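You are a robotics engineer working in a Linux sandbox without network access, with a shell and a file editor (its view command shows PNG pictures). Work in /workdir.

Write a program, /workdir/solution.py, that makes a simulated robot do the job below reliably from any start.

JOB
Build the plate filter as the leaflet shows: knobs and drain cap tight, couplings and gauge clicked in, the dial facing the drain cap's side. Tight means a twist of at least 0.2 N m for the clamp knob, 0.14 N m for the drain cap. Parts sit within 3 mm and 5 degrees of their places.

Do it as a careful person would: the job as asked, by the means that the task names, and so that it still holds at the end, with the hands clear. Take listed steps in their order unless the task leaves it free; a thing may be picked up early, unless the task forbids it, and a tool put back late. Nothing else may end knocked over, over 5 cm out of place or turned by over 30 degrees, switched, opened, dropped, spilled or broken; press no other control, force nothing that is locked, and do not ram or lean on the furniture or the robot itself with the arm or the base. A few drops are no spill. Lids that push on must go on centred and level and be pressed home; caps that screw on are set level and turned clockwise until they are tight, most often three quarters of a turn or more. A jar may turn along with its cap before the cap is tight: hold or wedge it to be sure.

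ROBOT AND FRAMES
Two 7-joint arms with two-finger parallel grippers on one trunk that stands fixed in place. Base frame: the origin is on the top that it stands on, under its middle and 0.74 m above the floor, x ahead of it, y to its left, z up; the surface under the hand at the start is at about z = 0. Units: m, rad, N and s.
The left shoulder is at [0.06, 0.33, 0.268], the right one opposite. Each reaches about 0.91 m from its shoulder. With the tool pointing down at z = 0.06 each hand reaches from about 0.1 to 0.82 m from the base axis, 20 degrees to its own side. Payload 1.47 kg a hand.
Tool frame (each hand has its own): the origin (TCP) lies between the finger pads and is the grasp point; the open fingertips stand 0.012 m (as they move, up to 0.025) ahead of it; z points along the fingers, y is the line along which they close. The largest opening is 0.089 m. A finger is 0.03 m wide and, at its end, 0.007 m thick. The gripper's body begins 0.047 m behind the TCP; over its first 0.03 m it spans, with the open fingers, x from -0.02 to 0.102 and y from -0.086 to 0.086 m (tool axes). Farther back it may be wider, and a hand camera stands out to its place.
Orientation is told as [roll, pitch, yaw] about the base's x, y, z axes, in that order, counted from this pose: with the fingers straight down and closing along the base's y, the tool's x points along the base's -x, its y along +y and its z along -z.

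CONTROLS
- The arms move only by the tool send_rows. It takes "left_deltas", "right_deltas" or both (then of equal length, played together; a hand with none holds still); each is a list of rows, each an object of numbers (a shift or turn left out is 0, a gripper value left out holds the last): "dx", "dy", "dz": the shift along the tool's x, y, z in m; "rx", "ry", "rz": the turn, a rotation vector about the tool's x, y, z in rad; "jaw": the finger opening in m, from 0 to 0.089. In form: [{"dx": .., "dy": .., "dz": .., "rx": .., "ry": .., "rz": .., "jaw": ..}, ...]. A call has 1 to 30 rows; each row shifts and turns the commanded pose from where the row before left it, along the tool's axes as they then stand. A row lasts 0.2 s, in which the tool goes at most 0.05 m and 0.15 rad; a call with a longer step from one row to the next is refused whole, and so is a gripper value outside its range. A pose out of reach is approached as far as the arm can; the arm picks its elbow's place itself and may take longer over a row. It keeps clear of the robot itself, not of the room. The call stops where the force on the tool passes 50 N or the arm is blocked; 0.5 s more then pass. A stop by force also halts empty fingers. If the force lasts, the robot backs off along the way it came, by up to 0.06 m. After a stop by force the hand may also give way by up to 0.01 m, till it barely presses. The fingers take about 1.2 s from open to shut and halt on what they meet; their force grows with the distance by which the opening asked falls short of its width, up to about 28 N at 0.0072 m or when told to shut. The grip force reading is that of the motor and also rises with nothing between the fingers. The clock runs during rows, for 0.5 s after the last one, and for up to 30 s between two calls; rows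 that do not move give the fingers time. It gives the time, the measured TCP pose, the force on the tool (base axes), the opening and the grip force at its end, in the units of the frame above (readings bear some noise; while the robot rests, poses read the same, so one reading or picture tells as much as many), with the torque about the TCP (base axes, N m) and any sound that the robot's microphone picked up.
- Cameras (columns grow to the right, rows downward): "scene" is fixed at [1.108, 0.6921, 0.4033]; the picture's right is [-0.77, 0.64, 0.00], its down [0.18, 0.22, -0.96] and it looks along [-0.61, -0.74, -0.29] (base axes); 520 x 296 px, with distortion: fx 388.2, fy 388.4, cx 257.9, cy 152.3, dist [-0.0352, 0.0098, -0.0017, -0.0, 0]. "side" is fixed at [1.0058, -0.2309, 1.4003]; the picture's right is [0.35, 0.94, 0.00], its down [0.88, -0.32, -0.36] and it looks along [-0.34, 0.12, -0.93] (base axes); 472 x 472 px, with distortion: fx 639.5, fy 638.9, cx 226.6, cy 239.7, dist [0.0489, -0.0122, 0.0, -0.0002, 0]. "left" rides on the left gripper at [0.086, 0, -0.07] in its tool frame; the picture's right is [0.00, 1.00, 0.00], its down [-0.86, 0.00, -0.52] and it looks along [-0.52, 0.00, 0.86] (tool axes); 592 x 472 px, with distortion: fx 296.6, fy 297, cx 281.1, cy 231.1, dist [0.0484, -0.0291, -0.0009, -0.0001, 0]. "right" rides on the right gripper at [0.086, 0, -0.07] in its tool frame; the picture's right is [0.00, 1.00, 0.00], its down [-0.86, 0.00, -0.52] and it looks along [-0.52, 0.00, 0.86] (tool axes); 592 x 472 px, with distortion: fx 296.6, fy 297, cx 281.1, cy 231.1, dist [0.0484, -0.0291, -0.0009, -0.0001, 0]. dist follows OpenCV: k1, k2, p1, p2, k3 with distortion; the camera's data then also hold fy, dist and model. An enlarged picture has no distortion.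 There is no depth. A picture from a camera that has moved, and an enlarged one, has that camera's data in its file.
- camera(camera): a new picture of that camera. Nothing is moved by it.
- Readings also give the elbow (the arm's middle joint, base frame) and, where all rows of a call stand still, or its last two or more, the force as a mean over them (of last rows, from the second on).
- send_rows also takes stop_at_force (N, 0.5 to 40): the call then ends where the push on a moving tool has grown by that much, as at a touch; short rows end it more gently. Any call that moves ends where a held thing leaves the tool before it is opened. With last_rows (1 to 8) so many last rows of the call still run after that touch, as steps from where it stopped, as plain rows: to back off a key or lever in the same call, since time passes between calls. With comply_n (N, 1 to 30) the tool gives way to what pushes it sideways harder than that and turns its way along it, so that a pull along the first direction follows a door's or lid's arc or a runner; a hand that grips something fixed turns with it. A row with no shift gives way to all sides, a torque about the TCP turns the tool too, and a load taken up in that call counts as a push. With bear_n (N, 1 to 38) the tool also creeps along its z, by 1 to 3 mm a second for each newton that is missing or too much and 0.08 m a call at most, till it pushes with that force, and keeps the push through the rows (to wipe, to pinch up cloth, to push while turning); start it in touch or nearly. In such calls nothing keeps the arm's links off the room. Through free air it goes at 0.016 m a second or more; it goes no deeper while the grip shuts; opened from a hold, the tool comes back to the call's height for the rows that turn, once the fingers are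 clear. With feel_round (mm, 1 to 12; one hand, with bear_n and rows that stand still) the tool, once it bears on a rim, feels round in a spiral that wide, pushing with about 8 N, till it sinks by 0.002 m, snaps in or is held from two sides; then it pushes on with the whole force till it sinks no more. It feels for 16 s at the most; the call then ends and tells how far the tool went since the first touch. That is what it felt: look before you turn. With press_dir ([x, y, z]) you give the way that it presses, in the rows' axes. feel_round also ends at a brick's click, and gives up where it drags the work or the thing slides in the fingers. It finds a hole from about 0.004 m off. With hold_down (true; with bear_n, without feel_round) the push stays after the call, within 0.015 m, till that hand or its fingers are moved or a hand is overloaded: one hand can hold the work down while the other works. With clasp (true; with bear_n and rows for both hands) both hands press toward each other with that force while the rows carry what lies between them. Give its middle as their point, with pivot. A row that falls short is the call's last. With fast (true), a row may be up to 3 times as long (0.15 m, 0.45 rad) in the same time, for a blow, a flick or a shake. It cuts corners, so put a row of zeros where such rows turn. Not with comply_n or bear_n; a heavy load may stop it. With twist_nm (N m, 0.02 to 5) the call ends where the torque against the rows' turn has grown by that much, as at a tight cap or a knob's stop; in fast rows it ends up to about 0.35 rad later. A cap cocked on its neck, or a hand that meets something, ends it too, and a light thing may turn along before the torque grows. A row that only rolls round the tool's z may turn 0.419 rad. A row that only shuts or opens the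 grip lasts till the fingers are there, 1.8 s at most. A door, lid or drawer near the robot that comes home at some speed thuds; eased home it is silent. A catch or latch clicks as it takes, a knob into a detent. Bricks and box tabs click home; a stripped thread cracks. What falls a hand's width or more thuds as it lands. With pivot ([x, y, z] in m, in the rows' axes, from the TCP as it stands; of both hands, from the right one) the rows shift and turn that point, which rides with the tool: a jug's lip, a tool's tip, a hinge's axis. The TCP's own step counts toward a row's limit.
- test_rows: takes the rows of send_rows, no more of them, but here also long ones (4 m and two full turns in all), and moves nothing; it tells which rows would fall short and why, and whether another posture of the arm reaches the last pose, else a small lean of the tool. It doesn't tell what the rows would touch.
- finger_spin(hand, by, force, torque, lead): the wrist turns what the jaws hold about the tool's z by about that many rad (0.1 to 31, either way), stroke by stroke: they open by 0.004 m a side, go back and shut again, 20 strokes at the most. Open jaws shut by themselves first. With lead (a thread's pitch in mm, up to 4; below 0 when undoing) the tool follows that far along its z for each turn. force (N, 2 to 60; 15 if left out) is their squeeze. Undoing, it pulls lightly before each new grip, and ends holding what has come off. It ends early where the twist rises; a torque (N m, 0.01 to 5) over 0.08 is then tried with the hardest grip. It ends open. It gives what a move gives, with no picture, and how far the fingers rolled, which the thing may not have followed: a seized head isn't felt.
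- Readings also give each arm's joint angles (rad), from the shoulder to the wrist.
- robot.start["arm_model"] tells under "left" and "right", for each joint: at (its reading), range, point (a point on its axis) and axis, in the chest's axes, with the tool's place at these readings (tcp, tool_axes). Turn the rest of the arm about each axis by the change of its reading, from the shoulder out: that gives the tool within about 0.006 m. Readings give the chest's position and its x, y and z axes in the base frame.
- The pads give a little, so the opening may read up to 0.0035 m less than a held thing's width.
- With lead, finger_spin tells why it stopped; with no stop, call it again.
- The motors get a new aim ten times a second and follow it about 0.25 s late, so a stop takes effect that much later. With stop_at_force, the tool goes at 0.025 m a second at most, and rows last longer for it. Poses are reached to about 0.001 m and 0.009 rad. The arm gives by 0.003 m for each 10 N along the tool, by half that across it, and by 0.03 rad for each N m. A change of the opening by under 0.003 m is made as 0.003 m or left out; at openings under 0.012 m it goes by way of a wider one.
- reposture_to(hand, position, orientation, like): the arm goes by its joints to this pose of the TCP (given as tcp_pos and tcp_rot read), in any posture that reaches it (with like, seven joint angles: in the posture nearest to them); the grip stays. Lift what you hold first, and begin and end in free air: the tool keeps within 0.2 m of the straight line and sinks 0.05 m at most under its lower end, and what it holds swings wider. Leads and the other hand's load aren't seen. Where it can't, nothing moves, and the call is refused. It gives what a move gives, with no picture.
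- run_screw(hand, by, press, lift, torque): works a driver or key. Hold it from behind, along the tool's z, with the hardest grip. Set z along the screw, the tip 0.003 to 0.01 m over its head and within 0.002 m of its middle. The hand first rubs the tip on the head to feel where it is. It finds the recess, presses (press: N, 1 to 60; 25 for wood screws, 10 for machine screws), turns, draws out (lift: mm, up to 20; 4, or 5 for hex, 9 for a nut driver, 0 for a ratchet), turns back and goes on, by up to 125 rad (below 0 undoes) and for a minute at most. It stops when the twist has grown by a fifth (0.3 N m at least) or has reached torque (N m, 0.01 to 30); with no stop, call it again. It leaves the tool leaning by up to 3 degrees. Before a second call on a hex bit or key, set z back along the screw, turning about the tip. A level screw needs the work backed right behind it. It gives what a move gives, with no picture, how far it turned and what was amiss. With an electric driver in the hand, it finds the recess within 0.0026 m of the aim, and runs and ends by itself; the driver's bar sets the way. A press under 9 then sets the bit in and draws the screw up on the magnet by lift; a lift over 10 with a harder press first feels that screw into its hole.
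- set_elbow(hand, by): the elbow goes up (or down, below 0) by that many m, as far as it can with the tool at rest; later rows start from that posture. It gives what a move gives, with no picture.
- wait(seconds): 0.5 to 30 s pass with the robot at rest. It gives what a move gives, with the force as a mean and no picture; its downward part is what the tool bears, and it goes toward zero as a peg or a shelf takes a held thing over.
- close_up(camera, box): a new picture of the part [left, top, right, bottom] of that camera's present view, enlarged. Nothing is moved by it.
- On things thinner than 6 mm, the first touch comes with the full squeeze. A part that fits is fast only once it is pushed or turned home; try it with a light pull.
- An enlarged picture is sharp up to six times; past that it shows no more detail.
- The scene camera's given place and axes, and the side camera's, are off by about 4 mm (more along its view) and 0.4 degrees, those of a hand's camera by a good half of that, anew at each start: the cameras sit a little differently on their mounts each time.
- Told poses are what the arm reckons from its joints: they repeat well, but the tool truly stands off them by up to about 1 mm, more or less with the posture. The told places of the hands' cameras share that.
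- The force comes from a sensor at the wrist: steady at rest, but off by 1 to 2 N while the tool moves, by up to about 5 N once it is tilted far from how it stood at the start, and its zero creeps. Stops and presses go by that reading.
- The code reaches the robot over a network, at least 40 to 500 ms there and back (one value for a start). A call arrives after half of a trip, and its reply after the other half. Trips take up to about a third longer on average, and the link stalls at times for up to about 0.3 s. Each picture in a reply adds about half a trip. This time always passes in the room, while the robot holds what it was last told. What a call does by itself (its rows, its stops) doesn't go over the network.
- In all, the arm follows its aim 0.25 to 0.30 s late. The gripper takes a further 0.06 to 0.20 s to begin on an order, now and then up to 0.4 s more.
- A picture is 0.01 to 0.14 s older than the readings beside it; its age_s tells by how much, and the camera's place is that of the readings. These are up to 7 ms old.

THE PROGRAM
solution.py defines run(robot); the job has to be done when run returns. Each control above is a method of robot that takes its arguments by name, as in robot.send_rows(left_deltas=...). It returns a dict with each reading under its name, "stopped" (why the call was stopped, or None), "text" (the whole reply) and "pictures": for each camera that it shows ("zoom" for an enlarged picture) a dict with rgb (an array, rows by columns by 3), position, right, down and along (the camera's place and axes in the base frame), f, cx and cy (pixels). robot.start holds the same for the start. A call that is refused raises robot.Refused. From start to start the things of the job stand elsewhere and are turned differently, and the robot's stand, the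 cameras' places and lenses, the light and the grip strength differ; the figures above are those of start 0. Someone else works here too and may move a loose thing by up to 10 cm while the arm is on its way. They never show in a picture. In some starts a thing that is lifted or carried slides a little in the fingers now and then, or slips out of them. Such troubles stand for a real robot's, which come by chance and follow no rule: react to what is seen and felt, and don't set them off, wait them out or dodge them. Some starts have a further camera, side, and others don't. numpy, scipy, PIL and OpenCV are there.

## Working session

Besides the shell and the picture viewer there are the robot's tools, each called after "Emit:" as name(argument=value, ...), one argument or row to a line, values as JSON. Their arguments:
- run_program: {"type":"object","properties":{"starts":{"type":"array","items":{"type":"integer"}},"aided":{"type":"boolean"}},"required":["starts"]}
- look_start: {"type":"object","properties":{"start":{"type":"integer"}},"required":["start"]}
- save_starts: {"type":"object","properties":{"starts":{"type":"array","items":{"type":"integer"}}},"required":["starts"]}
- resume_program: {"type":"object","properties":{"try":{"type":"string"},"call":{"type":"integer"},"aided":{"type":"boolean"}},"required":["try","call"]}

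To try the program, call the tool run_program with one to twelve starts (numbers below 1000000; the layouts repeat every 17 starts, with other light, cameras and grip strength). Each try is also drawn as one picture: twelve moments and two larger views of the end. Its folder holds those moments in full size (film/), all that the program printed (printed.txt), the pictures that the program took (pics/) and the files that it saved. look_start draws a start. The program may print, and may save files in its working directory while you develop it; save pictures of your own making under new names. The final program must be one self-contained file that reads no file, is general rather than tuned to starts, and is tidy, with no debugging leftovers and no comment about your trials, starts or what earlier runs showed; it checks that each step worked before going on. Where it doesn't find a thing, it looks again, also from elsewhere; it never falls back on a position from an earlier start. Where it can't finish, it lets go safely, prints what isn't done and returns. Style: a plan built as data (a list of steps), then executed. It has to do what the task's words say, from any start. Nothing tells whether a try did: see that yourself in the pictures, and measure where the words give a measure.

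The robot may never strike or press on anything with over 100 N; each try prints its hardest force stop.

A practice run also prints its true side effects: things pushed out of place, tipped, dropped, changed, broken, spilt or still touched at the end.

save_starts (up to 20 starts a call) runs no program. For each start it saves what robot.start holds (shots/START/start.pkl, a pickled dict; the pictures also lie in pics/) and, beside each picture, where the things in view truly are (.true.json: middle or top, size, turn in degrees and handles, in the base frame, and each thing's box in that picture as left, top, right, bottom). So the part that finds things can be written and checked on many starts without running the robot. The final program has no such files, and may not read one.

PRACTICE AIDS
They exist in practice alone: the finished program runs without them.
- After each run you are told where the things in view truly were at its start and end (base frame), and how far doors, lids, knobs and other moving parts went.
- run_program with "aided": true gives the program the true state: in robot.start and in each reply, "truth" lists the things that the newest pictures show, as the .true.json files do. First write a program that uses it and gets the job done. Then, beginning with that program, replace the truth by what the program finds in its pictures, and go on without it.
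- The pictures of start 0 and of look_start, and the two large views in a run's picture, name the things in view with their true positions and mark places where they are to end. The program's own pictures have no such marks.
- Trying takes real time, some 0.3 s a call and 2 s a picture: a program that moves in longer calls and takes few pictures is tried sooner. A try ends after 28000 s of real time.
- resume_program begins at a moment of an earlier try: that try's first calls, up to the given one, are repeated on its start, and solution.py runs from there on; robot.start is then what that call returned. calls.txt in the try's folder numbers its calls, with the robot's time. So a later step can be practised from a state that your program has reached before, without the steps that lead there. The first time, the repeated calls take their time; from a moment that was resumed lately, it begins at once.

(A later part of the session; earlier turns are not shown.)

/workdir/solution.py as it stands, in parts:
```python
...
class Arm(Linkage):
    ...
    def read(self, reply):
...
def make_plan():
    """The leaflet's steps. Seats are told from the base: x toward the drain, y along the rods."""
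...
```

```bash
cd /workdir && cat src/j_fasten.py src/k_plan.py
```

```text
# ---------------------------------------------------------------- screwing down and pressing home

PITCH = 1.25 * MM
KNOB_TWIST, CAP_TWIST = 0.36, 0.26      # N m, with a margin over what counts as tight
KNOB_GRIP = GRIPS["knob"][0]
FLAT = np.pi / 3


def roll(arm, angle, step=0.349, **options):
    """Turn the hand about its own z. Gives False if the twist ended that early."""
    count = int(np.ceil(abs(angle) / step - 1e-6))
    aim = spun(arm.aim, angle)
    if count and not arm.send([{"rz": angle / count}] * count, **options):
        return False
    if apart(aim, arm.pose)[0] < 1.7 * MM:
        arm.aim = aim
    return True


def upright_on(seat, pose):
    """A pose on a seat's axis, with the height and the turn of another."""
    return frame(axes_from(Z, pose[:3, 1]), (*seat[:2, 3], pose[2, 3]))


def knob_tool(arm, knob, wanted_roll):
    """The pose that holds a knob across its flats with the wrist rolled no less than wanted, and least so."""
    tools = [spun(knob.pose, spin) @ KNOB_GRIP.tool for spin in SPINS["knob"]]
    return min(tools, key=lambda tool: (arm.roll_at(tool) - wanted_roll) % (2 * np.pi))


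def turn_knob(bench, arm, knob, angle, limit, step):
    """Turn a knob clockwise by up to an angle, in one stroke. Gives whether it resisted with the twist given."""
    tool = knob_tool(arm, knob, max(-ROLL_LIMIT, min(-angle / 2 - FLAT / 2, arm.roll - FLAT)))
    if apart(tool, arm.pose)[0] < 4 * MM:
        roll(arm, FLAT * np.round((arm.roll_at(tool) - arm.roll) / FLAT))
        arm.settle(tool)
    else:
        reach_down(bench, arm, tool, KNOB_GRIP.width + WIDE, 0.022)
    zero, before = arm.twist, arm.pose
    arm.set_jaw(KNOB_GRIP.width - 8 * MM)
    if abs(arm.opening - KNOB_GRIP.width) > 3.5 * MM:
        raise Trouble("the fingers missed the knob")
    free = roll(arm, min(angle, ROLL_LIMIT - arm.roll), step, twist_nm=max(limit - (arm.twist - zero), 0.05))
    resisted = not free or arm.twist - zero > 0.8 * limit
    turned = (yaw_and_lean(before[:3, :3])[0] - yaw_and_lean(arm.pose[:3, :3])[0] + 0.2) % (2 * np.pi) - 0.2
    knob.pose = raised(spun(knob.pose, -turned), -PITCH * turned / (2 * np.pi))
    arm.set_jaw(KNOB_GRIP.width + 10 * MM)
    return resisted


def measure_knob(bench, arm, knob, seat):
    """See how far down a knob is on its rod, and how it is turned."""
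    withdraw(arm, KNOB_GRIP.width + WIDE, 0.03)
    confirm_seated(bench, arm, knob, bench.base @ seat)
    knob.pose = upright_on(bench.base @ seat, knob.pose)


def start_knob(bench, kind, seat):
    """Set a knob on its rod and run it down till it is nearly on the head."""
    knob = in_seat(bench, kind, seat)
    if knob is None:
        arm = bring(bench, kind, seat).put.arm
        roll(arm, FLAT * np.floor((ROLL_LIMIT - arm.roll) / FLAT), bear_n=3)
        knob = Part(kind, upright_on(bench.base @ seat, arm.pose @ arm.load.pose))
        knob.pose[2, 3] = (bench.base @ seat)[2, 3] - 0.8 * PITCH
        bench.built.append(knob)
        arm.load = None
        arm.set_jaw(KNOB_GRIP.width + 10 * MM)
    else:
        arm = bench.nearest_arm(knob.middle)
    goal = bench.base[2, 3] + (HEAD_SEAT + HEAD_THICKNESS + 0.9) * MM
    for _ in range(3):
        resisted = False
        while not resisted and knob.pose[2, 3] > goal + 0.15 * MM:
            angle = (knob.pose[2, 3] - goal) / PITCH * 2 * np.pi
            resisted = turn_knob(bench, arm, knob, min(angle, 5 * FLAT), 0.3, 0.349)
        measure_knob(bench, arm, knob, seat)
        if knob.pose[2, 3] < goal + 1.2 * MM:
            return knob
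    raise Trouble("the knob does not run down its rod")


def tighten_knobs(bench, kind, seats):
    """Tighten the two knobs by turns, so that the head stays level, till both resist."""
    knobs = [bench.built_at(kind, seat) or start_knob(bench, kind, seat) for seat in seats]
    arm = bench.arm_for(knobs[-1].middle)
    firm = 0
    for knob in itertools.islice(itertools.cycle(knobs[::-1]), 36):
        firm = firm + 1 if turn_knob(bench, arm, knob, 2.1, KNOB_TWIST, 0.15) else 0
        if firm == 3:
            break
    else:
        raise Trouble("the knobs do not get tight")
    for knob, seat in zip(knobs, seats):
        measure_knob(bench, arm, knob, seat)
        if knob.pose[2, 3] > bench.base[2, 3] + (HEAD_SEAT + HEAD_THICKNESS + 2) * MM:
            raise Trouble("a knob is stuck above the head")


def cap_stroke(bench, cap):
    """The arm and the longest clear run of tool poses, a clockwise turn of the cap, that the stack leaves room for."""
    clutter, best = bench.clutter(cap), (None, [], np.inf)
    for arm, hold in itertools.product(bench.arms, CAP_TURNING_GRIPS):
        run = []
        for spin in np.arange(1.5, -1.51, -0.1):
            tool = frame(bench.base[:3, :3] @ turn(Z * spin), cap.pose[:3, 3]) @ hold.tool
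            clear = arm.strain(tool) < 1.3 and clutter.gaps(arm, tool, hold.width + NARROW)[0] > 3 * MM
            run = run + [tool] if clear and (not run or abs(arm.roll_at(tool) - arm.roll_at(run[-1])) < 1) else []
            cost = hold.cost + 8 / max(len(run), 0.1) + max(map(arm.strain, run[::4]), default=0)
            if len(run) > 3 and cost < best[2]:
                best = arm, run, cost
    if best[0] is None:
        raise Trouble("there is no room to turn the drain cap")
    return best[:2]


CAP_TURNING_GRIPS = [grip(25.7, h, lean=lean, camera=camera, cost=0.1 * abs(h - 6) + 0.01 * lean)
                     for lean, h in ((0, 7), (12, 7), (20, 7), (28, 7), (36, 7)) for camera in (0, 180)]


def tighten_cap(bench, kind, seat):
    """Turn the cap down stroke by stroke, with the hand leaning away from the stack, till it resists twice over."""
    cap, width = seated(bench, kind, seat), CAP_TURNING_GRIPS[0].width
    cap.pose = upright_on(bench.base @ seat, cap.pose)
    arm, run = cap_stroke(bench, cap)
    bench.go(arm, raised(run[0], 0.03), width + WIDE, run[::3])
    change = check_base(bench, arm, cap.middle)
    run = [change @ tool for tool in run]
    reach_down(bench, arm, run[0], width + NARROW, 0.03)
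    firm, turned = 0, 0.0
    while firm < 2:
        if turned > 10 * np.pi:
            raise Trouble("the drain cap does not get tight")
        zero = arm.twist
        arm.set_jaw(width - 8 * MM)
        if abs(arm.opening - width) > 3 * MM:
            raise Trouble("the fingers missed the drain cap")
        free = arm.move(*(raised(tool, -MM) for tool in run[1:]), twist_nm=max(CAP_TWIST - (arm.twist - zero), 0.05))
        firm = 0 if free else firm + 1
        arm.set_jaw(width + NARROW)
        reached = min(range(len(run)), key=lambda k: apart(run[k], arm.pose)[1])
        turned += 0.1 * max(reached, 1)
        run = [raised(tool, -0.1 * reached * PITCH / (2 * np.pi)) for tool in run]
        if firm < 2:
            arm.move(*run[reached::-1])
    withdraw(arm, width + NARROW)
    confirm_seated(bench, arm, cap, bench.base @ seat)


PRESS_FORCE = 46
PRESS_GRIPS = {"coupling": grip(12, 28.2), "gauge": grip(0, 74)}      # fingertips on the collar, astride the barb; on the rim
DIAL_GRIP = grip(18.2, 54, camera=90)


def push_straight(arm, home):
    """Push down, harder step by step, till there is a click, and ease off. Gives whether there was, and how far above home.

    The arm bends sideways and the hand tips under the load, which would jam the part: each step takes that back.
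    """
    tip = frame(p=Z * fingertip(arm.opening))
    rest, start, told, zero, lead = arm.pose, arm.pose @ tip, arm.pose, arm.force, 0 * X
    for _ in range(16):
        force, now = arm.force - zero, apply(arm.pose, tip[:3, 3])
        if "snap" in arm.reply["text"] or force[2] > PRESS_FORCE - 2:
            break
        drift = (0.3 * (now - start[:3, 3]) - force * GIVE_ACROSS) * LEVEL
        lead = lead - 0.4 * drift
        goal = frame(home[:3, :3], now + lead - drift - Z * GIVE_DOWN * min(5, PRESS_FORCE - force[2])) @ inverse(tip)
        told = told @ inverse(arm.pose) @ goal
        if not arm.send([row_between(arm.pose, goal)]):
            told = arm.pose
            break
    clicked, height = "snap" in arm.reply["text"], arm.height_over(home)
    arm.aim = told
    arm.move(raised(rest, 2 * MM), shift=0.02)
    return clicked, height


def press_home(bench, kind, seat):
    """Press a plugged-in part down with the fingertips till it clicks, or is as deep as its seat lets it go."""
    part, grip = seated(bench, kind, seat), PRESS_GRIPS[kind.family]
    hold = hold_from_above(bench, part, grip, spread(12))
    arm, astride = hold.arm, kind.family == "coupling"
    bench.go(arm, raised(hold.tool, 0.03), astride * (grip.width + WIDE))
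    if astride:
        check_base(bench, arm, part.middle)
    seat = bench.base @ seat
    home = frame(hold.tool[:3, :3], seat[:3, 3] + Z * grip.tool[2, 3])
    above = raised(home, max(part.pose[2, 3] - seat[2, 3], 0) + 4 * MM)
    reach_down(bench, arm, above, astride * (grip.width + WIDE), 0.024)
    arm.set_jaw(grip.width)
    arm.move(raised(home, -7 * MM), shift=3 * MM, stop_at_force=TOUCH)
    if arm.height_over(home) < -3.5 * MM:
        bench.built.remove(part)
        raise Astray(f"the {kind.name} is not in its socket")
    clicked, depth = push_straight(arm, home)
    withdraw(arm, astride * (grip.width + NARROW))
    part.pose = upright_on(seat, raised(part.pose, seat[2, 3] + depth - part.pose[2, 3]))
    if not clicked or abs(depth) > 2.5 * MM:
        confirm_seated(bench, arm, part, seat)
        if depth > 1.5 * MM:
            raise Trouble(f"the {kind.name} has not clicked in")


def dial_error(bench, gauge):
    """By how much the dial is turned, anticlockwise, from facing the drain's side."""
    x, y, _ = gauge.pose[:3, 0] @ bench.base[:3, :3]
    return np.arctan2(y, x)


def face_dial(bench, kind, seat):
    """Turn the gauge in its socket till its dial faces the drain's side."""
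    for allowed in (0.03, 0.04, 0.05, 0.06):
        fit_part(bench, kind, seat)
        gauge = bench.built_at(kind, seat)
        error = dial_error(bench, gauge)
        if abs(error) < allowed:
            return
        hold = hold_from_above(bench, gauge, DIAL_GRIP, spread(2))
        arm = hold.arm
        reach_down(bench, arm, hold.tool, DIAL_GRIP.width + WIDE)
        arm.set_jaw(DIAL_GRIP.width - 4 * MM)
        before = arm.roll
        roll(arm, np.clip(error, -ROLL_LIMIT - arm.roll, ROLL_LIMIT - arm.roll), 0.1, twist_nm=0.25)
        gauge.pose = spun(gauge.pose, before - arm.roll)
        withdraw(arm, DIAL_GRIP.width + WIDE)
    raise Trouble("the dial won't face the drain cap's side")


# ---------------------------------------------------------------- the plan

HEAD_SEAT = PEDESTAL_TOP + 5 * LAYER
ATTEMPTS = 6


def seat_at(x, y, z):
    return frame(p=np.array([x, y, z]) * MM)


@dataclass
class Step:
    outcome: str
    action: callable
    part: str = None
    seat: np.ndarray = None

    def do(self, bench):
        self.action(bench, *((KINDS[self.part], self.seat) if self.part else ()))


def make_plan():
    """The leaflet's steps. Seats are told from the base: x toward the drain, y along the rods."""
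    plan = [Step("bench surveyed", Bench.survey)]
    layers = (("feed", "coarse"), ("drain", "coarse"), ("feed", "fine"), ("drain", "fine"), ("feed", "fine"))
    for k, (plate, pad) in enumerate(layers):
        height = PEDESTAL_TOP + k * LAYER
        plan += [Step(f"layer {k + 1}: {plate} plate on the rods", fit_part, f"{plate} plate", seat_at(0, 0, height)),
                 Step(f"layer {k + 1}: {pad} pad in its plate", fit_part, f"{pad} pad", seat_at(0, 0, height + PLATE_FLOOR))]
    rods = np.array([seat_at(0, side * ROD_SPAN, ROD_TOP - 2.5) for side in (-1, 1)])
    red, blue = (seat_at(PORT_X, side * PORT_SPAN, PORT_TOP - PLUG) for side in (-1, 1))
    gauge = seat_at(0, 0, HEAD_SEAT + HEAD_TOP - PLUG)
    return plan + [
        Step("head on the stack", fit_part, "head", seat_at(0, 0, HEAD_SEAT)),
        Step("first knob on its rod", start_knob, "knob", rods[0]),
        Step("second knob on its rod", start_knob, "knob", rods[1]),
        Step("knobs tight", tighten_knobs, "knob", rods),
        Step("drain cap on the drain", fit_part, "drain cap", seat_at(PORT_X, 0, BASE_TOP + 3)),
        Step("drain cap tight", tighten_cap, "drain cap", seat_at(PORT_X, 0, BASE_TOP + 1.5)),
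        Step("red coupling in its port", fit_part, "red coupling", red),
        Step("red coupling clicked in", press_home, "red coupling", red),
        Step("blue coupling in its port", fit_part, "blue coupling", blue),
        Step("blue coupling clicked in", press_home, "blue coupling", blue),
        Step("gauge in the head", fit_part, "gauge", gauge),
        Step("dial toward the drain cap's side", face_dial, "gauge", gauge),
        Step("gauge clicked in", press_home, "gauge", gauge),
        Step("dial still toward the drain cap's side", face_dial, "gauge", gauge),
    ]


def execute(bench, step):
    """Do a step, trying again after trouble. Gives whether it is done."""
    for _ in range(ATTEMPTS):
        trouble = trouble_with(step.do, bench)
        if trouble is None:
            return True
        print(f"{step.outcome}: {trouble}")
        if further := trouble_with(clear_hands, bench, trouble):
            trouble_with(clear_hands, bench, further)
        if isinstance(trouble, Hopeless):
            break
    return False


def run(robot):
    bench, plan = Bench(robot), make_plan()
    done = list(itertools.takewhile(lambda step: execute(bench, step), plan))
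    if bench.base is not None:
        for arm in bench.arms:
            trouble_with(bench.park, arm)
    left = [step.outcome for step in plan[len(done):]]
    print("Not done: " + "; ".join(left) if left else "The plate filter is built.")
```

```bash
cd /workdir && rm -rf src_045 && cp -r src src_045 && python -m pyflakes solution.py 2>/dev/null; python - <<'E'
import ast,re
s=open('solution.py').read()
t=ast.parse(s)
names=[n.name for n in ast.walk(t) if isinstance(n,(ast.FunctionDef,ast.ClassDef))]
for n in t.body:
    if isinstance(n,ast.Assign):
        for x in ast.walk(n.targets[0]):
            if isinstance(x,ast.Name): names.append(x.id)
for n in set(names):
    if len(re.findall(r'\b'+n+r'\b',s))<2: print('unused',n)
E
grep -n "open(\|dbg\|truth\|pickle\|imwrite" solution.py | head; python -c "import solution; print(len(solution.make_plan()))"
```

```text
25
```

Emit:
run_program(
  starts=[1024,1025,1026,1027,1028,1029,1030,1031,1032,1033,1034,1035],
)

```text
start 1024: the program ran to its end; ended at 1631 s after 1220 calls; force stops 1, the hardest at 50 N; side effects: none; picture: runs/045_start1024/film.png
truly, at the start (base frame, m): feed plate middle [0.535, -0.27, 0.021], turned 90.0 degrees; coarse pad middle [0.645, 0.23, 0.019], turned 90.0 degrees; drain plate middle [0.635, -0.415, 0.021], turned 90.0 degrees; coarse pad middle [0.565, 0.07, 0.019], turned 90.0 degrees; feed plate middle [0.435, -0.415, 0.021], turned 90.0 degrees; fine pad middle [0.645, 0.07, 0.019], turned 90.0 degrees; drain plate middle [0.635, -0.27, 0.021], turned 90.0 degrees; fine pad middle [0.565, 0.15, 0.019], turned 90.0 degrees; feed plate middle [0.535, -0.415, 0.021], turned 90.0 degrees; fine pad middle [0.645, 0.15, 0.019], turned 90.0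 degrees; filter head middle [0.435, -0.27, 0.03], turned 90.0 degrees; clamp knob middle [0.629, -0.091, 0.023], turned -22.0 degrees; clamp knob middle [0.305, 0.166, 0.015], turned 35.0 degrees; inlet coupling middle [0.629, -0.037, 0.018], turned -125.0 degrees; outlet coupling middle [0.388, 0.061, 0.018], turned -47.0 degrees; drain cap middle [0.527, 0.203, 0.017], turned 107.0 degrees
truly, at the end (base frame, m): feed plate middle [0.501, -0.081, 0.044], turned 90.0 degrees; coarse pad middle [0.501, -0.081, 0.063], turned 40.0 degrees; drain plate middle [0.5, -0.081, 0.085], turned 90.0 degrees; coarse pad middle [0.5, -0.081, 0.049], turned 1.0 degrees; feed plate middle [0.5, -0.081, 0.099], turned -90.0 degrees; fine pad middle [0.501, -0.081, 0.105], turned 77.0 degrees; drain plate middle [0.5, -0.081, 0.057], turned 90.0 degrees; fine pad middle [0.5, -0.081, 0.077], turned 61.0 degrees; feed plate middle [0.5, -0.081, 0.071], turned 90.0 degrees; fine pad middle [0.5, -0.08, 0.091], turned 4.0 degrees; filter head middle [0.5, -0.081, 0.122], turned 90.0 degrees; clamp knob middle [0.5, -0.039, 0.136], turned -66.0 degrees; clamp knob middle [0.5, -0.123, 0.137], turned 25.0 degrees; inlet coupling middle [0.566, -0.143, 0.055], turned -74.0 degrees; outlet coupling middle [0.566, -0.019, 0.055], turned 126.0 degrees; drain cap middle [0.566, -0.081, 0.038], turned 107.0 degrees
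layer 1: feed plate on the rods: the feed plate slipped out of the fingers
gauge in the head: the gauge slipped out of the fingers
The plate filter is built.

start 1025: the program ran to its end; ended at 1646 s after 1210 calls; force stops 0; side effects: none; picture: runs/045_start1025/film.png
truly, at the start (base frame, m): feed plate middle [0.535, -0.27, 0.021], turned 90.0 degrees; coarse pad middle [0.645, 0.23, 0.019], turned 90.0 degrees; drain plate middle [0.635, -0.415, 0.021], turned 90.0 degrees; coarse pad middle [0.565, 0.07, 0.019], turned 90.0 degrees; feed plate middle [0.435, -0.415, 0.021], turned 90.0 degrees; fine pad middle [0.645, 0.07, 0.019], turned 90.0 degrees; drain plate middle [0.635, -0.27, 0.021], turned 90.0 degrees; fine pad middle [0.565, 0.15, 0.019], turned 90.0 degrees; feed plate middle [0.535, -0.415, 0.021], turned 90.0 degrees; fine pad middle [0.645, 0.15, 0.019], turned 90.0 degrees; filter head middle [0.435, -0.27, 0.03], turned 90.0 degrees; clamp knob middle [0.382, -0.012, 0.023], turned 55.0 degrees; clamp knob middle [0.697, 0.059, 0.023], turned 170.0 degrees; inlet coupling middle [0.621, -0.017, 0.018], turned 6.0 degrees; outlet coupling middle [0.505, 0.098, 0.018], turned -169.0 degrees; drain cap middle [0.568, 0.276, 0.017], turned 69.0 degrees
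truly, at the end (base frame, m): feed plate middle [0.5, -0.08, 0.044], turned 90.0 degrees; coarse pad middle [0.501, -0.08, 0.063], turned 76.0 degrees; drain plate middle [0.5, -0.08, 0.085], turned 90.0 degrees; coarse pad middle [0.5, -0.079, 0.049], turned 77.0 degrees; feed plate middle [0.501, -0.08, 0.099], turned 90.0 degrees; fine pad middle [0.5, -0.08, 0.105], turned -15.0 degrees; drain plate middle [0.501, -0.08, 0.057], turned 90.0 degrees; fine pad middle [0.5, -0.08, 0.077], turned -15.0 degrees; feed plate middle [0.5, -0.08, 0.071], turned 90.0 degrees; fine pad middle [0.499, -0.079, 0.091], turned 46.0 degrees; filter head middle [0.501, -0.079, 0.122], turned 90.0 degrees; clamp knob middle [0.5, -0.121, 0.137], turned -58.0 degrees; clamp knob middle [0.5, -0.037, 0.136], turned 28.0 degrees; inlet coupling middle [0.566, -0.141, 0.055], turned -50.0 degrees; outlet coupling middle [0.566, -0.017, 0.055], turned 100.0 degrees; drain cap middle [0.566, -0.08, 0.038], turned 70.0 degrees
The plate filter is built.

start 1026: the program ran to its end; ended at 1626 s after 1196 calls; force stops 0; side effects: none; picture: runs/045_start1026/film.png
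truly, at the start (base frame, m): feed plate middle [0.535, -0.27, 0.021], turned 90.0 degrees; coarse pad middle [0.645, 0.23, 0.019], turned 90.0 degrees; drain plate middle [0.635, -0.415, 0.021], turned 90.0 degrees; coarse pad middle [0.565, 0.07, 0.019], turned 90.0 degrees; feed plate middle [0.435, -0.415, 0.021], turned 90.0 degrees; fine pad middle [0.645, 0.07, 0.019], turned 90.0 degrees; drain plate middle [0.635, -0.27, 0.021], turned 90.0 degrees; fine pad middle [0.565, 0.15, 0.019], turned 90.0 degrees; feed plate middle [0.535, -0.415, 0.021], turned 90.0 degrees; fine pad middle [0.645, 0.15, 0.019], turned 90.0 degrees; filter head middle [0.422, -0.286, 0.03], turned -111.0 degrees; clamp knob middle [0.697, 0.045, 0.023], turned -99.0 degrees; clamp knob middle [0.432, 0.042, 0.023], turned -122.0 degrees; inlet coupling middle [0.696, 0.162, 0.018], turned -133.0 degrees; outlet coupling middle [0.476, 0.119, 0.018], turned -132.0 degrees; drain cap middle [0.47, 0.209, 0.017], turned 86.0 degrees
truly, at the end (base frame, m): feed plate middle [0.5, -0.079, 0.044], turned 90.0 degrees; coarse pad middle [0.5, -0.079, 0.063], turned -134.0 degrees; drain plate middle [0.5, -0.08, 0.085], turned 90.0 degrees; coarse pad middle [0.501, -0.08, 0.049], turned 76.0 degrees; feed plate middle [0.499, -0.08, 0.099], turned -90.0 degrees; fine pad middle [0.499, -0.08, 0.104], turned 0.0 degrees; drain plate middle [0.5, -0.079, 0.057], turned 89.0 degrees; fine pad middle [0.5, -0.08, 0.077], turned 0.0 degrees; feed plate middle [0.5, -0.08, 0.071], turned 90.0 degrees; fine pad middle [0.5, -0.08, 0.091], turned -15.0 degrees; filter head middle [0.499, -0.08, 0.122], turned -90.0 degrees; clamp knob middle [0.5, -0.038, 0.136], turned 105.0 degrees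; clamp knob middle [0.499, -0.122, 0.136], turned -146.0 degrees; inlet coupling middle [0.565, -0.142, 0.055], turned 25.0 degrees; outlet coupling middle [0.566, -0.018, 0.055], turned 115.0 degrees; drain cap middle [0.566, -0.08, 0.038], turned 150.0 degrees
blue coupling in its port: the fingers missed the blue coupling
The plate filter is built.

start 1027: the program ran to its end; ended at 1713 s after 1171 calls; force stops 0; side effects: none; picture: runs/045_start1027/film.png
truly, at the start (base frame, m): feed plate middle [0.535, -0.27, 0.021], turned 90.0 degrees; coarse pad middle [0.645, 0.23, 0.019], turned 90.0 degrees; drain plate middle [0.635, -0.415, 0.021], turned 90.0 degrees; coarse pad middle [0.565, 0.07, 0.019], turned 90.0 degrees; feed plate middle [0.435, -0.415, 0.021], turned 90.0 degrees; fine pad middle [0.645, 0.07, 0.019], turned 90.0 degrees; drain plate middle [0.635, -0.27, 0.021], turned 90.0 degrees; fine pad middle [0.565, 0.15, 0.019], turned 90.0 degrees; feed plate middle [0.535, -0.415, 0.021], turned 90.0 degrees; fine pad middle [0.645, 0.15, 0.019], turned 90.0 degrees; filter head middle [0.396, -0.232, 0.027], turned 92.0 degrees; clamp knob middle [0.623, -0.116, 0.023], turned -2.0 degrees; clamp knob middle [0.422, -0.037, 0.023], turned -14.0 degrees; inlet coupling middle [0.441, 0.068, 0.018], turned 78.0 degrees; outlet coupling middle [0.646, 0.018, 0.018], turned 172.0 degrees; drain cap middle [0.709, 0.187, 0.013], turned -62.0 degrees
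truly, at the end (base frame, m): feed plate middle [0.5, -0.082, 0.044], turned 91.0 degrees; coarse pad middle [0.499, -0.081, 0.063], turned 1.0 degrees; drain plate middle [0.5, -0.082, 0.085], turned 90.0 degrees; coarse pad middle [0.5, -0.081, 0.049], turned -103.0 degrees; feed plate middle [0.499, -0.081, 0.099], turned 90.0 degrees; fine pad middle [0.499, -0.082, 0.105], turned 77.0 degrees; drain plate middle [0.5, -0.081, 0.057], turned 90.0 degrees; fine pad middle [0.5, -0.082, 0.077], turned 0.0 degrees; feed plate middle [0.499, -0.081, 0.071], turned 90.0 degrees; fine pad middle [0.499, -0.081, 0.091], turned 1.0 degrees; filter head middle [0.499, -0.082, 0.122], turned 91.0 degrees; clamp knob middle [0.499, -0.039, 0.136], turned -69.0 degrees; clamp knob middle [0.5, -0.123, 0.136], turned -159.0 degrees; inlet coupling middle [0.566, -0.143, 0.055], turned -74.0 degrees; outlet coupling middle [0.565, -0.019, 0.055], turned 135.0 degrees; drain cap middle [0.565, -0.081, 0.038], turned 166.0 degrees
head on the stack: something is in the fingers' way
The plate filter is built.

start 1028: the program ran to its end; ended at 1536 s after 1138 calls; force stops 0; side effects: none; picture: runs/045_start1028/film.png
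truly, at the start (base frame, m): feed plate middle [0.535, -0.17, 0.021], turned 90.0 degrees; coarse pad middle [0.645, 0.33, 0.019], turned 90.0 degrees; drain plate middle [0.635, -0.315, 0.021], turned 90.0 degrees; coarse pad middle [0.565, 0.17, 0.019], turned 90.0 degrees; feed plate middle [0.435, -0.315, 0.021], turned 90.0 degrees; fine pad middle [0.645, 0.17, 0.019], turned 90.0 degrees; drain plate middle [0.635, -0.17, 0.021], turned 90.0 degrees; fine pad middle [0.565, 0.25, 0.019], turned 90.0 degrees; feed plate middle [0.535, -0.315, 0.021], turned 90.0 degrees; fine pad middle [0.645, 0.25, 0.019], turned 90.0 degrees; filter head middle [0.419, -0.187, 0.029], turned -160.0 degrees; clamp knob middle [0.663, 0.1, 0.023], turned 118.0 degrees; clamp knob middle [0.406, 0.068, 0.023], turned -5.0 degrees; inlet coupling middle [0.465, 0.187, 0.018], turned 35.0 degrees; outlet coupling middle [0.438, 0.242, 0.018], turned 66.0 degrees; drain cap middle [0.622, 0.389, 0.017], turned -67.0 degrees
truly, at the end (base frame, m): feed plate middle [0.5, 0.019, 0.071], turned 90.0 degrees; coarse pad middle [0.499, 0.019, 0.063], turned 77.0 degrees; drain plate middle [0.499, 0.019, 0.057], turned 90.0 degrees; coarse pad middle [0.499, 0.02, 0.049], turned 77.0 degrees; feed plate middle [0.499, 0.02, 0.099], turned -90.0 degrees; fine pad middle [0.499, 0.019, 0.105], turned 1.0 degrees; drain plate middle [0.499, 0.02, 0.085], turned 90.0 degrees; fine pad middle [0.499, 0.019, 0.077], turned 1.0 degrees; feed plate middle [0.5, 0.019, 0.044], turned 90.0 degrees; fine pad middle [0.499, 0.02, 0.091], turned 136.0 degrees; filter head middle [0.5, 0.019, 0.122], turned -89.0 degrees; clamp knob middle [0.499, 0.062, 0.136], turned -7.0 degrees;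 clamp knob middle [0.5, -0.022, 0.137], turned -99.0 degrees; inlet coupling middle [0.566, -0.042, 0.055], turned 47.0 degrees; outlet coupling middle [0.565, 0.082, 0.055], turned 23.0 degrees; drain cap middle [0.565, 0.02, 0.038], turned 13.0 degrees
The plate filter is built.

start 1029: the program ran to its end; ended at 1568 s after 1182 calls; force stops 0; side effects: none; picture: runs/045_start1029/film.png
truly, at the start (base frame, m): feed plate middle [0.535, -0.27, 0.021], turned 90.0 degrees; coarse pad middle [0.645, 0.23, 0.019], turned 90.0 degrees; drain plate middle [0.635, -0.415, 0.021], turned 90.0 degrees; coarse pad middle [0.565, 0.07, 0.019], turned 90.0 degrees; feed plate middle [0.435, -0.415, 0.021], turned 90.0 degrees; fine pad middle [0.645, 0.07, 0.019], turned 90.0 degrees; drain plate middle [0.635, -0.27, 0.021], turned 90.0 degrees; fine pad middle [0.565, 0.15, 0.019], turned 90.0 degrees; feed plate middle [0.535, -0.415, 0.021], turned 90.0 degrees; fine pad middle [0.645, 0.15, 0.019], turned 90.0 degrees; filter head middle [0.412, -0.262, 0.03], turned -47.0 degrees; clamp knob middle [0.379, 0.078, 0.023], turned -34.0 degrees; clamp knob middle [0.665, -0.069, 0.023], turned 79.0 degrees; inlet coupling middle [0.634, 0.01, 0.018], turned 143.0 degrees; outlet coupling middle [0.708, 0.003, 0.011], turned 42.0 degrees; drain cap middle [0.569, 0.282, 0.017], turned 124.0 degrees
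truly, at the end (base frame, m): feed plate middle [0.5, -0.08, 0.044], turned 90.0 degrees; coarse pad middle [0.5, -0.08, 0.063], turned 91.0 degrees; drain plate middle [0.5, -0.08, 0.085], turned 90.0 degrees; coarse pad middle [0.5, -0.079, 0.049], turned 0.0 degrees; feed plate middle [0.499, -0.08, 0.099], turned 90.0 degrees; fine pad middle [0.499, -0.08, 0.105], turned 76.0 degrees; drain plate middle [0.5, -0.08, 0.057], turned 90.0 degrees; fine pad middle [0.5, -0.081, 0.077], turned 15.0 degrees; feed plate middle [0.5, -0.081, 0.071], turned 90.0 degrees; fine pad middle [0.5, -0.08, 0.091], turned 15.0 degrees; filter head middle [0.499, -0.08, 0.122], turned -90.0 degrees; clamp knob middle [0.5, -0.122, 0.136], turned -127.0 degrees; clamp knob middle [0.5, -0.038, 0.136], turned 47.0 degrees; inlet coupling middle [0.566, -0.142, 0.055], turned 46.0 degrees; outlet coupling middle [0.566, -0.018, 0.055], turned 95.0 degrees; drain cap middle [0.566, -0.08, 0.038], turned -166.0 degrees
drain cap on the drain: the fingers missed the drain cap
The plate filter is built.

start 1030: the program ran to its end; ended at 1890 s after 1257 calls; force stops 1, the hardest at 50 N; side effects: none; picture: runs/045_start1030/film.png
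truly, at the start (base frame, m): feed plate middle [0.535, -0.27, 0.021], turned 90.0 degrees; coarse pad middle [0.645, 0.23, 0.019], turned 90.0 degrees; drain plate middle [0.635, -0.415, 0.021], turned 90.0 degrees; coarse pad middle [0.565, 0.07, 0.019], turned 90.0 degrees; feed plate middle [0.435, -0.415, 0.021], turned 90.0 degrees; fine pad middle [0.645, 0.07, 0.019], turned 90.0 degrees; drain plate middle [0.635, -0.27, 0.021], turned 90.0 degrees; fine pad middle [0.565, 0.15, 0.019], turned 90.0 degrees; feed plate middle [0.535, -0.415, 0.021], turned 90.0 degrees; fine pad middle [0.645, 0.15, 0.019], turned 90.0 degrees; filter head middle [0.435, -0.239, 0.03], turned -63.0 degrees; clamp knob middle [0.435, 0.071, 0.023], turned -67.0 degrees; clamp knob middle [0.315, 0.164, 0.015], turned 3.0 degrees; inlet coupling middle [0.635, -0.062, 0.018], turned -100.0 degrees; outlet coupling middle [0.394, -0.061, 0.018], turned 82.0 degrees; drain cap middle [0.549, 0.211, 0.017], turned -91.0 degrees
truly, at the end (base frame, m): feed plate middle [0.5, -0.079, 0.071], turned 90.0 degrees; coarse pad middle [0.499, -0.079, 0.063], turned -135.0 degrees; drain plate middle [0.499, -0.079, 0.085], turned 90.0 degrees; coarse pad middle [0.499, -0.079, 0.049], turned -104.0 degrees; feed plate middle [0.5, -0.079, 0.099], turned 90.0 degrees; fine pad middle [0.5, -0.079, 0.105], turned -16.0 degrees; drain plate middle [0.5, -0.079, 0.057], turned 90.0 degrees; fine pad middle [0.5, -0.079, 0.077], turned 76.0 degrees; feed plate middle [0.499, -0.079, 0.044], turned 90.0 degrees; fine pad middle [0.498, -0.079, 0.091], turned 106.0 degrees; filter head middle [0.499, -0.08, 0.122], turned -90.0 degrees; clamp knob middle [0.5, -0.037, 0.136], turned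 -23.0 degrees; clamp knob middle [0.499, -0.121, 0.137], turned 13.0 degrees; inlet coupling middle [0.565, -0.142, 0.055], turned -70.0 degrees; outlet coupling middle [0.566, -0.018, 0.055], turned 105.0 degrees; drain cap middle [0.565, -0.08, 0.038], turned -90.0 degrees
gauge in the head: the right arm can't do that: it found no way there; nothing moved
The plate filter is built.

start 1031: the program ran to its end; ended at 1895 s after 1229 calls; force stops 0; side effects: none; picture: runs/045_start1031/film.png
truly, at the start (base frame, m): feed plate middle [0.535, -0.27, 0.021], turned 90.0 degrees; coarse pad middle [0.645, 0.23, 0.019], turned 90.0 degrees; drain plate middle [0.635, -0.415, 0.021], turned 90.0 degrees; coarse pad middle [0.565, 0.07, 0.019], turned 90.0 degrees; feed plate middle [0.435, -0.415, 0.021], turned 90.0 degrees; fine pad middle [0.645, 0.07, 0.019], turned 90.0 degrees; drain plate middle [0.635, -0.27, 0.021], turned 90.0 degrees; fine pad middle [0.565, 0.15, 0.019], turned 90.0 degrees; feed plate middle [0.535, -0.415, 0.021], turned 90.0 degrees; fine pad middle [0.645, 0.15, 0.019], turned 90.0 degrees; filter head middle [0.398, -0.214, 0.027], turned 93.0 degrees; clamp knob middle [0.432, -0.117, 0.023], turned 4.0 degrees; clamp knob middle [0.665, -0.028, 0.023], turned 7.0 degrees; inlet coupling middle [0.644, -0.087, 0.018], turned -16.0 degrees; outlet coupling middle [0.381, 0.045, 0.018], turned -155.0 degrees; drain cap middle [0.531, 0.206, 0.017], turned 126.0 degrees
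truly, at the end (base frame, m): feed plate middle [0.501, -0.08, 0.044], turned 90.0 degrees; coarse pad middle [0.5, -0.081, 0.063], turned 76.0 degrees; drain plate middle [0.5, -0.081, 0.085], turned 90.0 degrees; coarse pad middle [0.5, -0.08, 0.049], turned 0.0 degrees; feed plate middle [0.5, -0.08, 0.099], turned 90.0 degrees; fine pad middle [0.5, -0.08, 0.105], turned 15.0 degrees; drain plate middle [0.5, -0.081, 0.057], turned 90.0 degrees; fine pad middle [0.5, -0.08, 0.077], turned 0.0 degrees; feed plate middle [0.5, -0.08, 0.071], turned 90.0 degrees; fine pad middle [0.5, -0.08, 0.091], turned 15.0 degrees; filter head middle [0.5, -0.08, 0.122], turned 90.0 degrees; clamp knob middle [0.5, -0.122, 0.137], turned 56.0 degrees; clamp knob middle [0.5, -0.038, 0.136], turned -131.0 degrees; inlet coupling middle [0.566, -0.142, 0.055], turned -66.0 degrees; outlet coupling middle [0.566, -0.018, 0.055], turned 52.0 degrees; drain cap middle [0.566, -0.08, 0.038], turned 127.0 degrees
red coupling in its port: the fingers missed the red coupling
The plate filter is built.

start 1032: the program ran to its end; ended at 1815 s after 1277 calls; force stops 0; side effects: none; picture: runs/045_start1032/film.png
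truly, at the start (base frame, m): feed plate middle [0.535, -0.07, 0.021], turned 90.0 degrees; coarse pad middle [0.645, 0.43, 0.019], turned 90.0 degrees; drain plate middle [0.635, -0.215, 0.021], turned 90.0 degrees; coarse pad middle [0.565, 0.27, 0.019], turned 90.0 degrees; feed plate middle [0.435, -0.215, 0.021], turned 90.0 degrees; fine pad middle [0.645, 0.27, 0.019], turned 90.0 degrees; drain plate middle [0.635, -0.07, 0.021], turned 90.0 degrees; fine pad middle [0.565, 0.35, 0.019], turned 90.0 degrees; feed plate middle [0.535, -0.215, 0.021], turned 90.0 degrees; fine pad middle [0.645, 0.35, 0.019], turned 90.0 degrees; filter head middle [0.398, -0.02, 0.027], turned -76.0 degrees; clamp knob middle [0.378, 0.107, 0.023], turned -170.0 degrees; clamp knob middle [0.681, 0.191, 0.023], turned 163.0 degrees; inlet coupling middle [0.434, 0.248, 0.018], turned -87.0 degrees; outlet coupling middle [0.636, 0.157, 0.018], turned -71.0 degrees; drain cap middle [0.519, 0.416, 0.017], turned 12.0 degrees
truly, at the end (base frame, m): feed plate middle [0.5, 0.12, 0.071], turned 90.0 degrees; coarse pad middle [0.499, 0.12, 0.063], turned 137.0 degrees; drain plate middle [0.499, 0.12, 0.057], turned 90.0 degrees; coarse pad middle [0.5, 0.12, 0.049], turned 0.0 degrees; feed plate middle [0.499, 0.12, 0.099], turned 90.0 degrees; fine pad middle [0.499, 0.121, 0.091], turned -60.0 degrees; drain plate middle [0.499, 0.12, 0.085], turned 90.0 degrees; fine pad middle [0.5, 0.119, 0.077], turned 91.0 degrees; feed plate middle [0.5, 0.12, 0.044], turned 90.0 degrees; fine pad middle [0.5, 0.121, 0.105], turned -16.0 degrees; filter head middle [0.499, 0.121, 0.122], turned -90.0 degrees; clamp knob middle [0.499, 0.078, 0.137], turned -167.0 degrees;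 clamp knob middle [0.499, 0.162, 0.136], turned 64.0 degrees; inlet coupling middle [0.565, 0.058, 0.055], turned -67.0 degrees; outlet coupling middle [0.566, 0.182, 0.055], turned 138.0 degrees; drain cap middle [0.565, 0.12, 0.038], turned -46.0 degrees
The plate filter is built.

start 1033: the program ran to its end; ended at 2094 s after 1166 calls; force stops 0; side effects: none; picture: runs/045_start1033/film.png
truly, at the start (base frame, m): feed plate middle [0.535, -0.27, 0.021], turned 90.0 degrees; coarse pad middle [0.645, 0.23, 0.019], turned 90.0 degrees; drain plate middle [0.635, -0.415, 0.021], turned 90.0 degrees; coarse pad middle [0.565, 0.07, 0.019], turned 90.0 degrees; feed plate middle [0.435, -0.415, 0.021], turned 90.0 degrees; fine pad middle [0.645, 0.07, 0.019], turned 90.0 degrees; drain plate middle [0.635, -0.27, 0.021], turned 90.0 degrees; fine pad middle [0.565, 0.15, 0.019], turned 90.0 degrees; feed plate middle [0.535, -0.415, 0.021], turned 90.0 degrees; fine pad middle [0.645, 0.15, 0.019], turned 90.0 degrees; filter head middle [0.43, -0.308, 0.028], turned 8.0 degrees; clamp knob middle [0.681, -0.083, 0.023], turned 128.0 degrees; clamp knob middle [0.488, 0.079, 0.023], turned 48.0 degrees; inlet coupling middle [0.391, -0.094, 0.018], turned 59.0 degrees; outlet coupling middle [0.625, -0.013, 0.018], turned 15.0 degrees; drain cap middle [0.531, 0.205, 0.017], turned 162.0 degrees
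truly, at the end (base frame, m): feed plate middle [0.5, -0.08, 0.044], turned 90.0 degrees; coarse pad middle [0.5, -0.08, 0.063], turned 61.0 degrees; drain plate middle [0.499, -0.08, 0.085], turned 90.0 degrees; coarse pad middle [0.499, -0.08, 0.049], turned 0.0 degrees; feed plate middle [0.5, -0.08, 0.099], turned 90.0 degrees; fine pad middle [0.5, -0.08, 0.105], turned 1.0 degrees; drain plate middle [0.5, -0.079, 0.057], turned 90.0 degrees; fine pad middle [0.499, -0.08, 0.077], turned 77.0 degrees; feed plate middle [0.5, -0.079, 0.071], turned 90.0 degrees; fine pad middle [0.499, -0.08, 0.091], turned 60.0 degrees; filter head middle [0.499, -0.079, 0.122], turned 90.0 degrees; clamp knob middle [0.499, -0.038, 0.136], turned 59.0 degrees; clamp knob middle [0.499, -0.122, 0.137], turned -65.0 degrees; inlet coupling middle [0.565, -0.142, 0.055], turned -103.0 degrees; outlet coupling middle [0.565, -0.018, 0.055], turned 70.0 degrees; drain cap middle [0.565, -0.08, 0.038], turned -125.0 degrees
The plate filter is built.

start 1034: the program ran to its end; ended at 1757 s after 1213 calls; force stops 1, the hardest at 50 N; side effects: none; picture: runs/045_start1034/film.png
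truly, at the start (base frame, m): feed plate middle [0.535, -0.27, 0.021], turned 90.0 degrees; coarse pad middle [0.645, 0.23, 0.019], turned 90.0 degrees; drain plate middle [0.635, -0.415, 0.021], turned 90.0 degrees; coarse pad middle [0.565, 0.07, 0.019], turned 90.0 degrees; feed plate middle [0.435, -0.415, 0.021], turned 90.0 degrees; fine pad middle [0.645, 0.07, 0.019], turned 90.0 degrees; drain plate middle [0.635, -0.27, 0.021], turned 90.0 degrees; fine pad middle [0.565, 0.15, 0.019], turned 90.0 degrees; feed plate middle [0.535, -0.415, 0.021], turned 90.0 degrees; fine pad middle [0.645, 0.15, 0.019], turned 90.0 degrees; filter head middle [0.41, -0.278, 0.028], turned 174.0 degrees; clamp knob middle [0.428, -0.039, 0.023], turned 82.0 degrees; clamp knob middle [0.485, 0.14, 0.023], turned 90.0 degrees; inlet coupling middle [0.725, 0.151, 0.01], turned 2.0 degrees; outlet coupling middle [0.422, 0.014, 0.018], turned -43.0 degrees; drain cap middle [0.515, 0.211, 0.017], turned -78.0 degrees
truly, at the end (base frame, m): feed plate middle [0.498, -0.079, 0.044], turned 91.0 degrees; coarse pad middle [0.499, -0.08, 0.063], turned 63.0 degrees; drain plate middle [0.498, -0.079, 0.085], turned 91.0 degrees; coarse pad middle [0.497, -0.079, 0.049], turned 78.0 degrees; feed plate middle [0.498, -0.079, 0.099], turned 91.0 degrees; fine pad middle [0.499, -0.079, 0.105], turned 1.0 degrees; drain plate middle [0.498, -0.079, 0.057], turned 91.0 degrees; fine pad middle [0.497, -0.079, 0.077], turned 122.0 degrees; feed plate middle [0.498, -0.078, 0.071], turned 91.0 degrees; fine pad middle [0.498, -0.079, 0.091], turned -132.0 degrees; filter head middle [0.498, -0.078, 0.122], turned 91.0 degrees; clamp knob middle [0.497, -0.037, 0.136], turned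 -121.0 degrees; clamp knob middle [0.499, -0.121, 0.136], turned -20.0 degrees; inlet coupling middle [0.565, -0.139, 0.055], turned 159.0 degrees; outlet coupling middle [0.563, -0.015, 0.055], turned 90.0 degrees; drain cap middle [0.564, -0.077, 0.038], turned -163.0 degrees
The plate filter is built.

start 1035: the program ran to its end; ended at 1630 s after 1106 calls; force stops 0; side effects: none; picture: runs/045_start1035/film.png
truly, at the start (base frame, m): feed plate middle [0.535, -0.17, 0.021], turned 90.0 degrees; coarse pad middle [0.645, 0.33, 0.019], turned 90.0 degrees; drain plate middle [0.635, -0.315, 0.021], turned 90.0 degrees; coarse pad middle [0.565, 0.17, 0.019], turned 90.0 degrees; feed plate middle [0.435, -0.315, 0.021], turned 90.0 degrees; fine pad middle [0.645, 0.17, 0.019], turned 90.0 degrees; drain plate middle [0.635, -0.17, 0.021], turned 90.0 degrees; fine pad middle [0.565, 0.25, 0.019], turned 90.0 degrees; feed plate middle [0.535, -0.315, 0.021], turned 90.0 degrees; fine pad middle [0.645, 0.25, 0.019], turned 90.0 degrees; filter head middle [0.435, -0.17, 0.03], turned 90.0 degrees; clamp knob middle [0.453, 0.236, 0.023], turned -123.0 degrees; clamp knob middle [0.653, 0.021, 0.023], turned 65.0 degrees; inlet coupling middle [0.378, 0.188, 0.018], turned -80.0 degrees; outlet coupling middle [0.394, 0.11, 0.018], turned -3.0 degrees; drain cap middle [0.497, 0.294, 0.017], turned -63.0 degrees
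truly, at the end (base frame, m): feed plate middle [0.5, 0.021, 0.071], turned 90.0 degrees; coarse pad middle [0.5, 0.02, 0.063], turned 165.0 degrees; drain plate middle [0.499, 0.02, 0.057], turned 90.0 degrees; coarse pad middle [0.5, 0.02, 0.049], turned 0.0 degrees; feed plate middle [0.499, 0.02, 0.099], turned 90.0 degrees; fine pad middle [0.5, 0.02, 0.105], turned 0.0 degrees; drain plate middle [0.5, 0.021, 0.085], turned 90.0 degrees; fine pad middle [0.5, 0.021, 0.077], turned -119.0 degrees; feed plate middle [0.5, 0.02, 0.044], turned 90.0 degrees; fine pad middle [0.499, 0.021, 0.091], turned 76.0 degrees; filter head middle [0.499, 0.02, 0.122], turned 90.0 degrees; clamp knob middle [0.499, -0.021, 0.136], turned 122.0 degrees; clamp knob middle [0.499, 0.063, 0.136], turned -62.0 degrees; inlet coupling middle [0.565, -0.041, 0.055], turned 63.0 degrees; outlet coupling middle [0.565, 0.083, 0.055], turned 60.0 degrees; drain cap middle [0.565, 0.021, 0.038], turned -60.0 degrees
The plate filter is built.
```

```bash
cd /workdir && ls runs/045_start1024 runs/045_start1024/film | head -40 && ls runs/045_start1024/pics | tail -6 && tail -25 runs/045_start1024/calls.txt
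```

```text
runs/045_start1024:
calls.txt
film
film.png
pics
printed.txt
solution.py

runs/045_start1024/film:
00_0s.png
01_48s.png
02_84s.png
03_166s.png
04_264s.png
05_412s.png
06_566s.png
07_781s.png
08_963s.png
09_1187s.png
10_1395s.png
11_1631s.png
940_zoom.json
940_zoom.png
995_zoom.json
995_zoom.png
999_zoom.json
999_zoom.png
1196 1606.8 s send_rows
1197 1607.8 s wait
1198 1607.9 s close_up
1199 1610.0 s send_rows
1200 1611.1 s send_rows
1201 1611.9 s send_rows
1202 1613.7 s send_rows
1203 1614.5 s send_rows
1204 1615.8 s send_rows
1205 1616.6 s send_rows
1206 1617.4 s send_rows
1207 1618.2 s send_rows
1208 1619.0 s send_rows
1209 1619.8 s send_rows
1210 1620.6 s send_rows
1211 1621.4 s send_rows
1212 1622.4 s send_rows
1213 1623.2 s send_rows
1214 1624.4 s send_rows
1215 1625.4 s send_rows
1216 1626.4 s wait
1217 1626.5 s close_up
1218 1626.8 s test_rows
1219 1629.8 s send_rows
1220 1631.2 s send_rows
```

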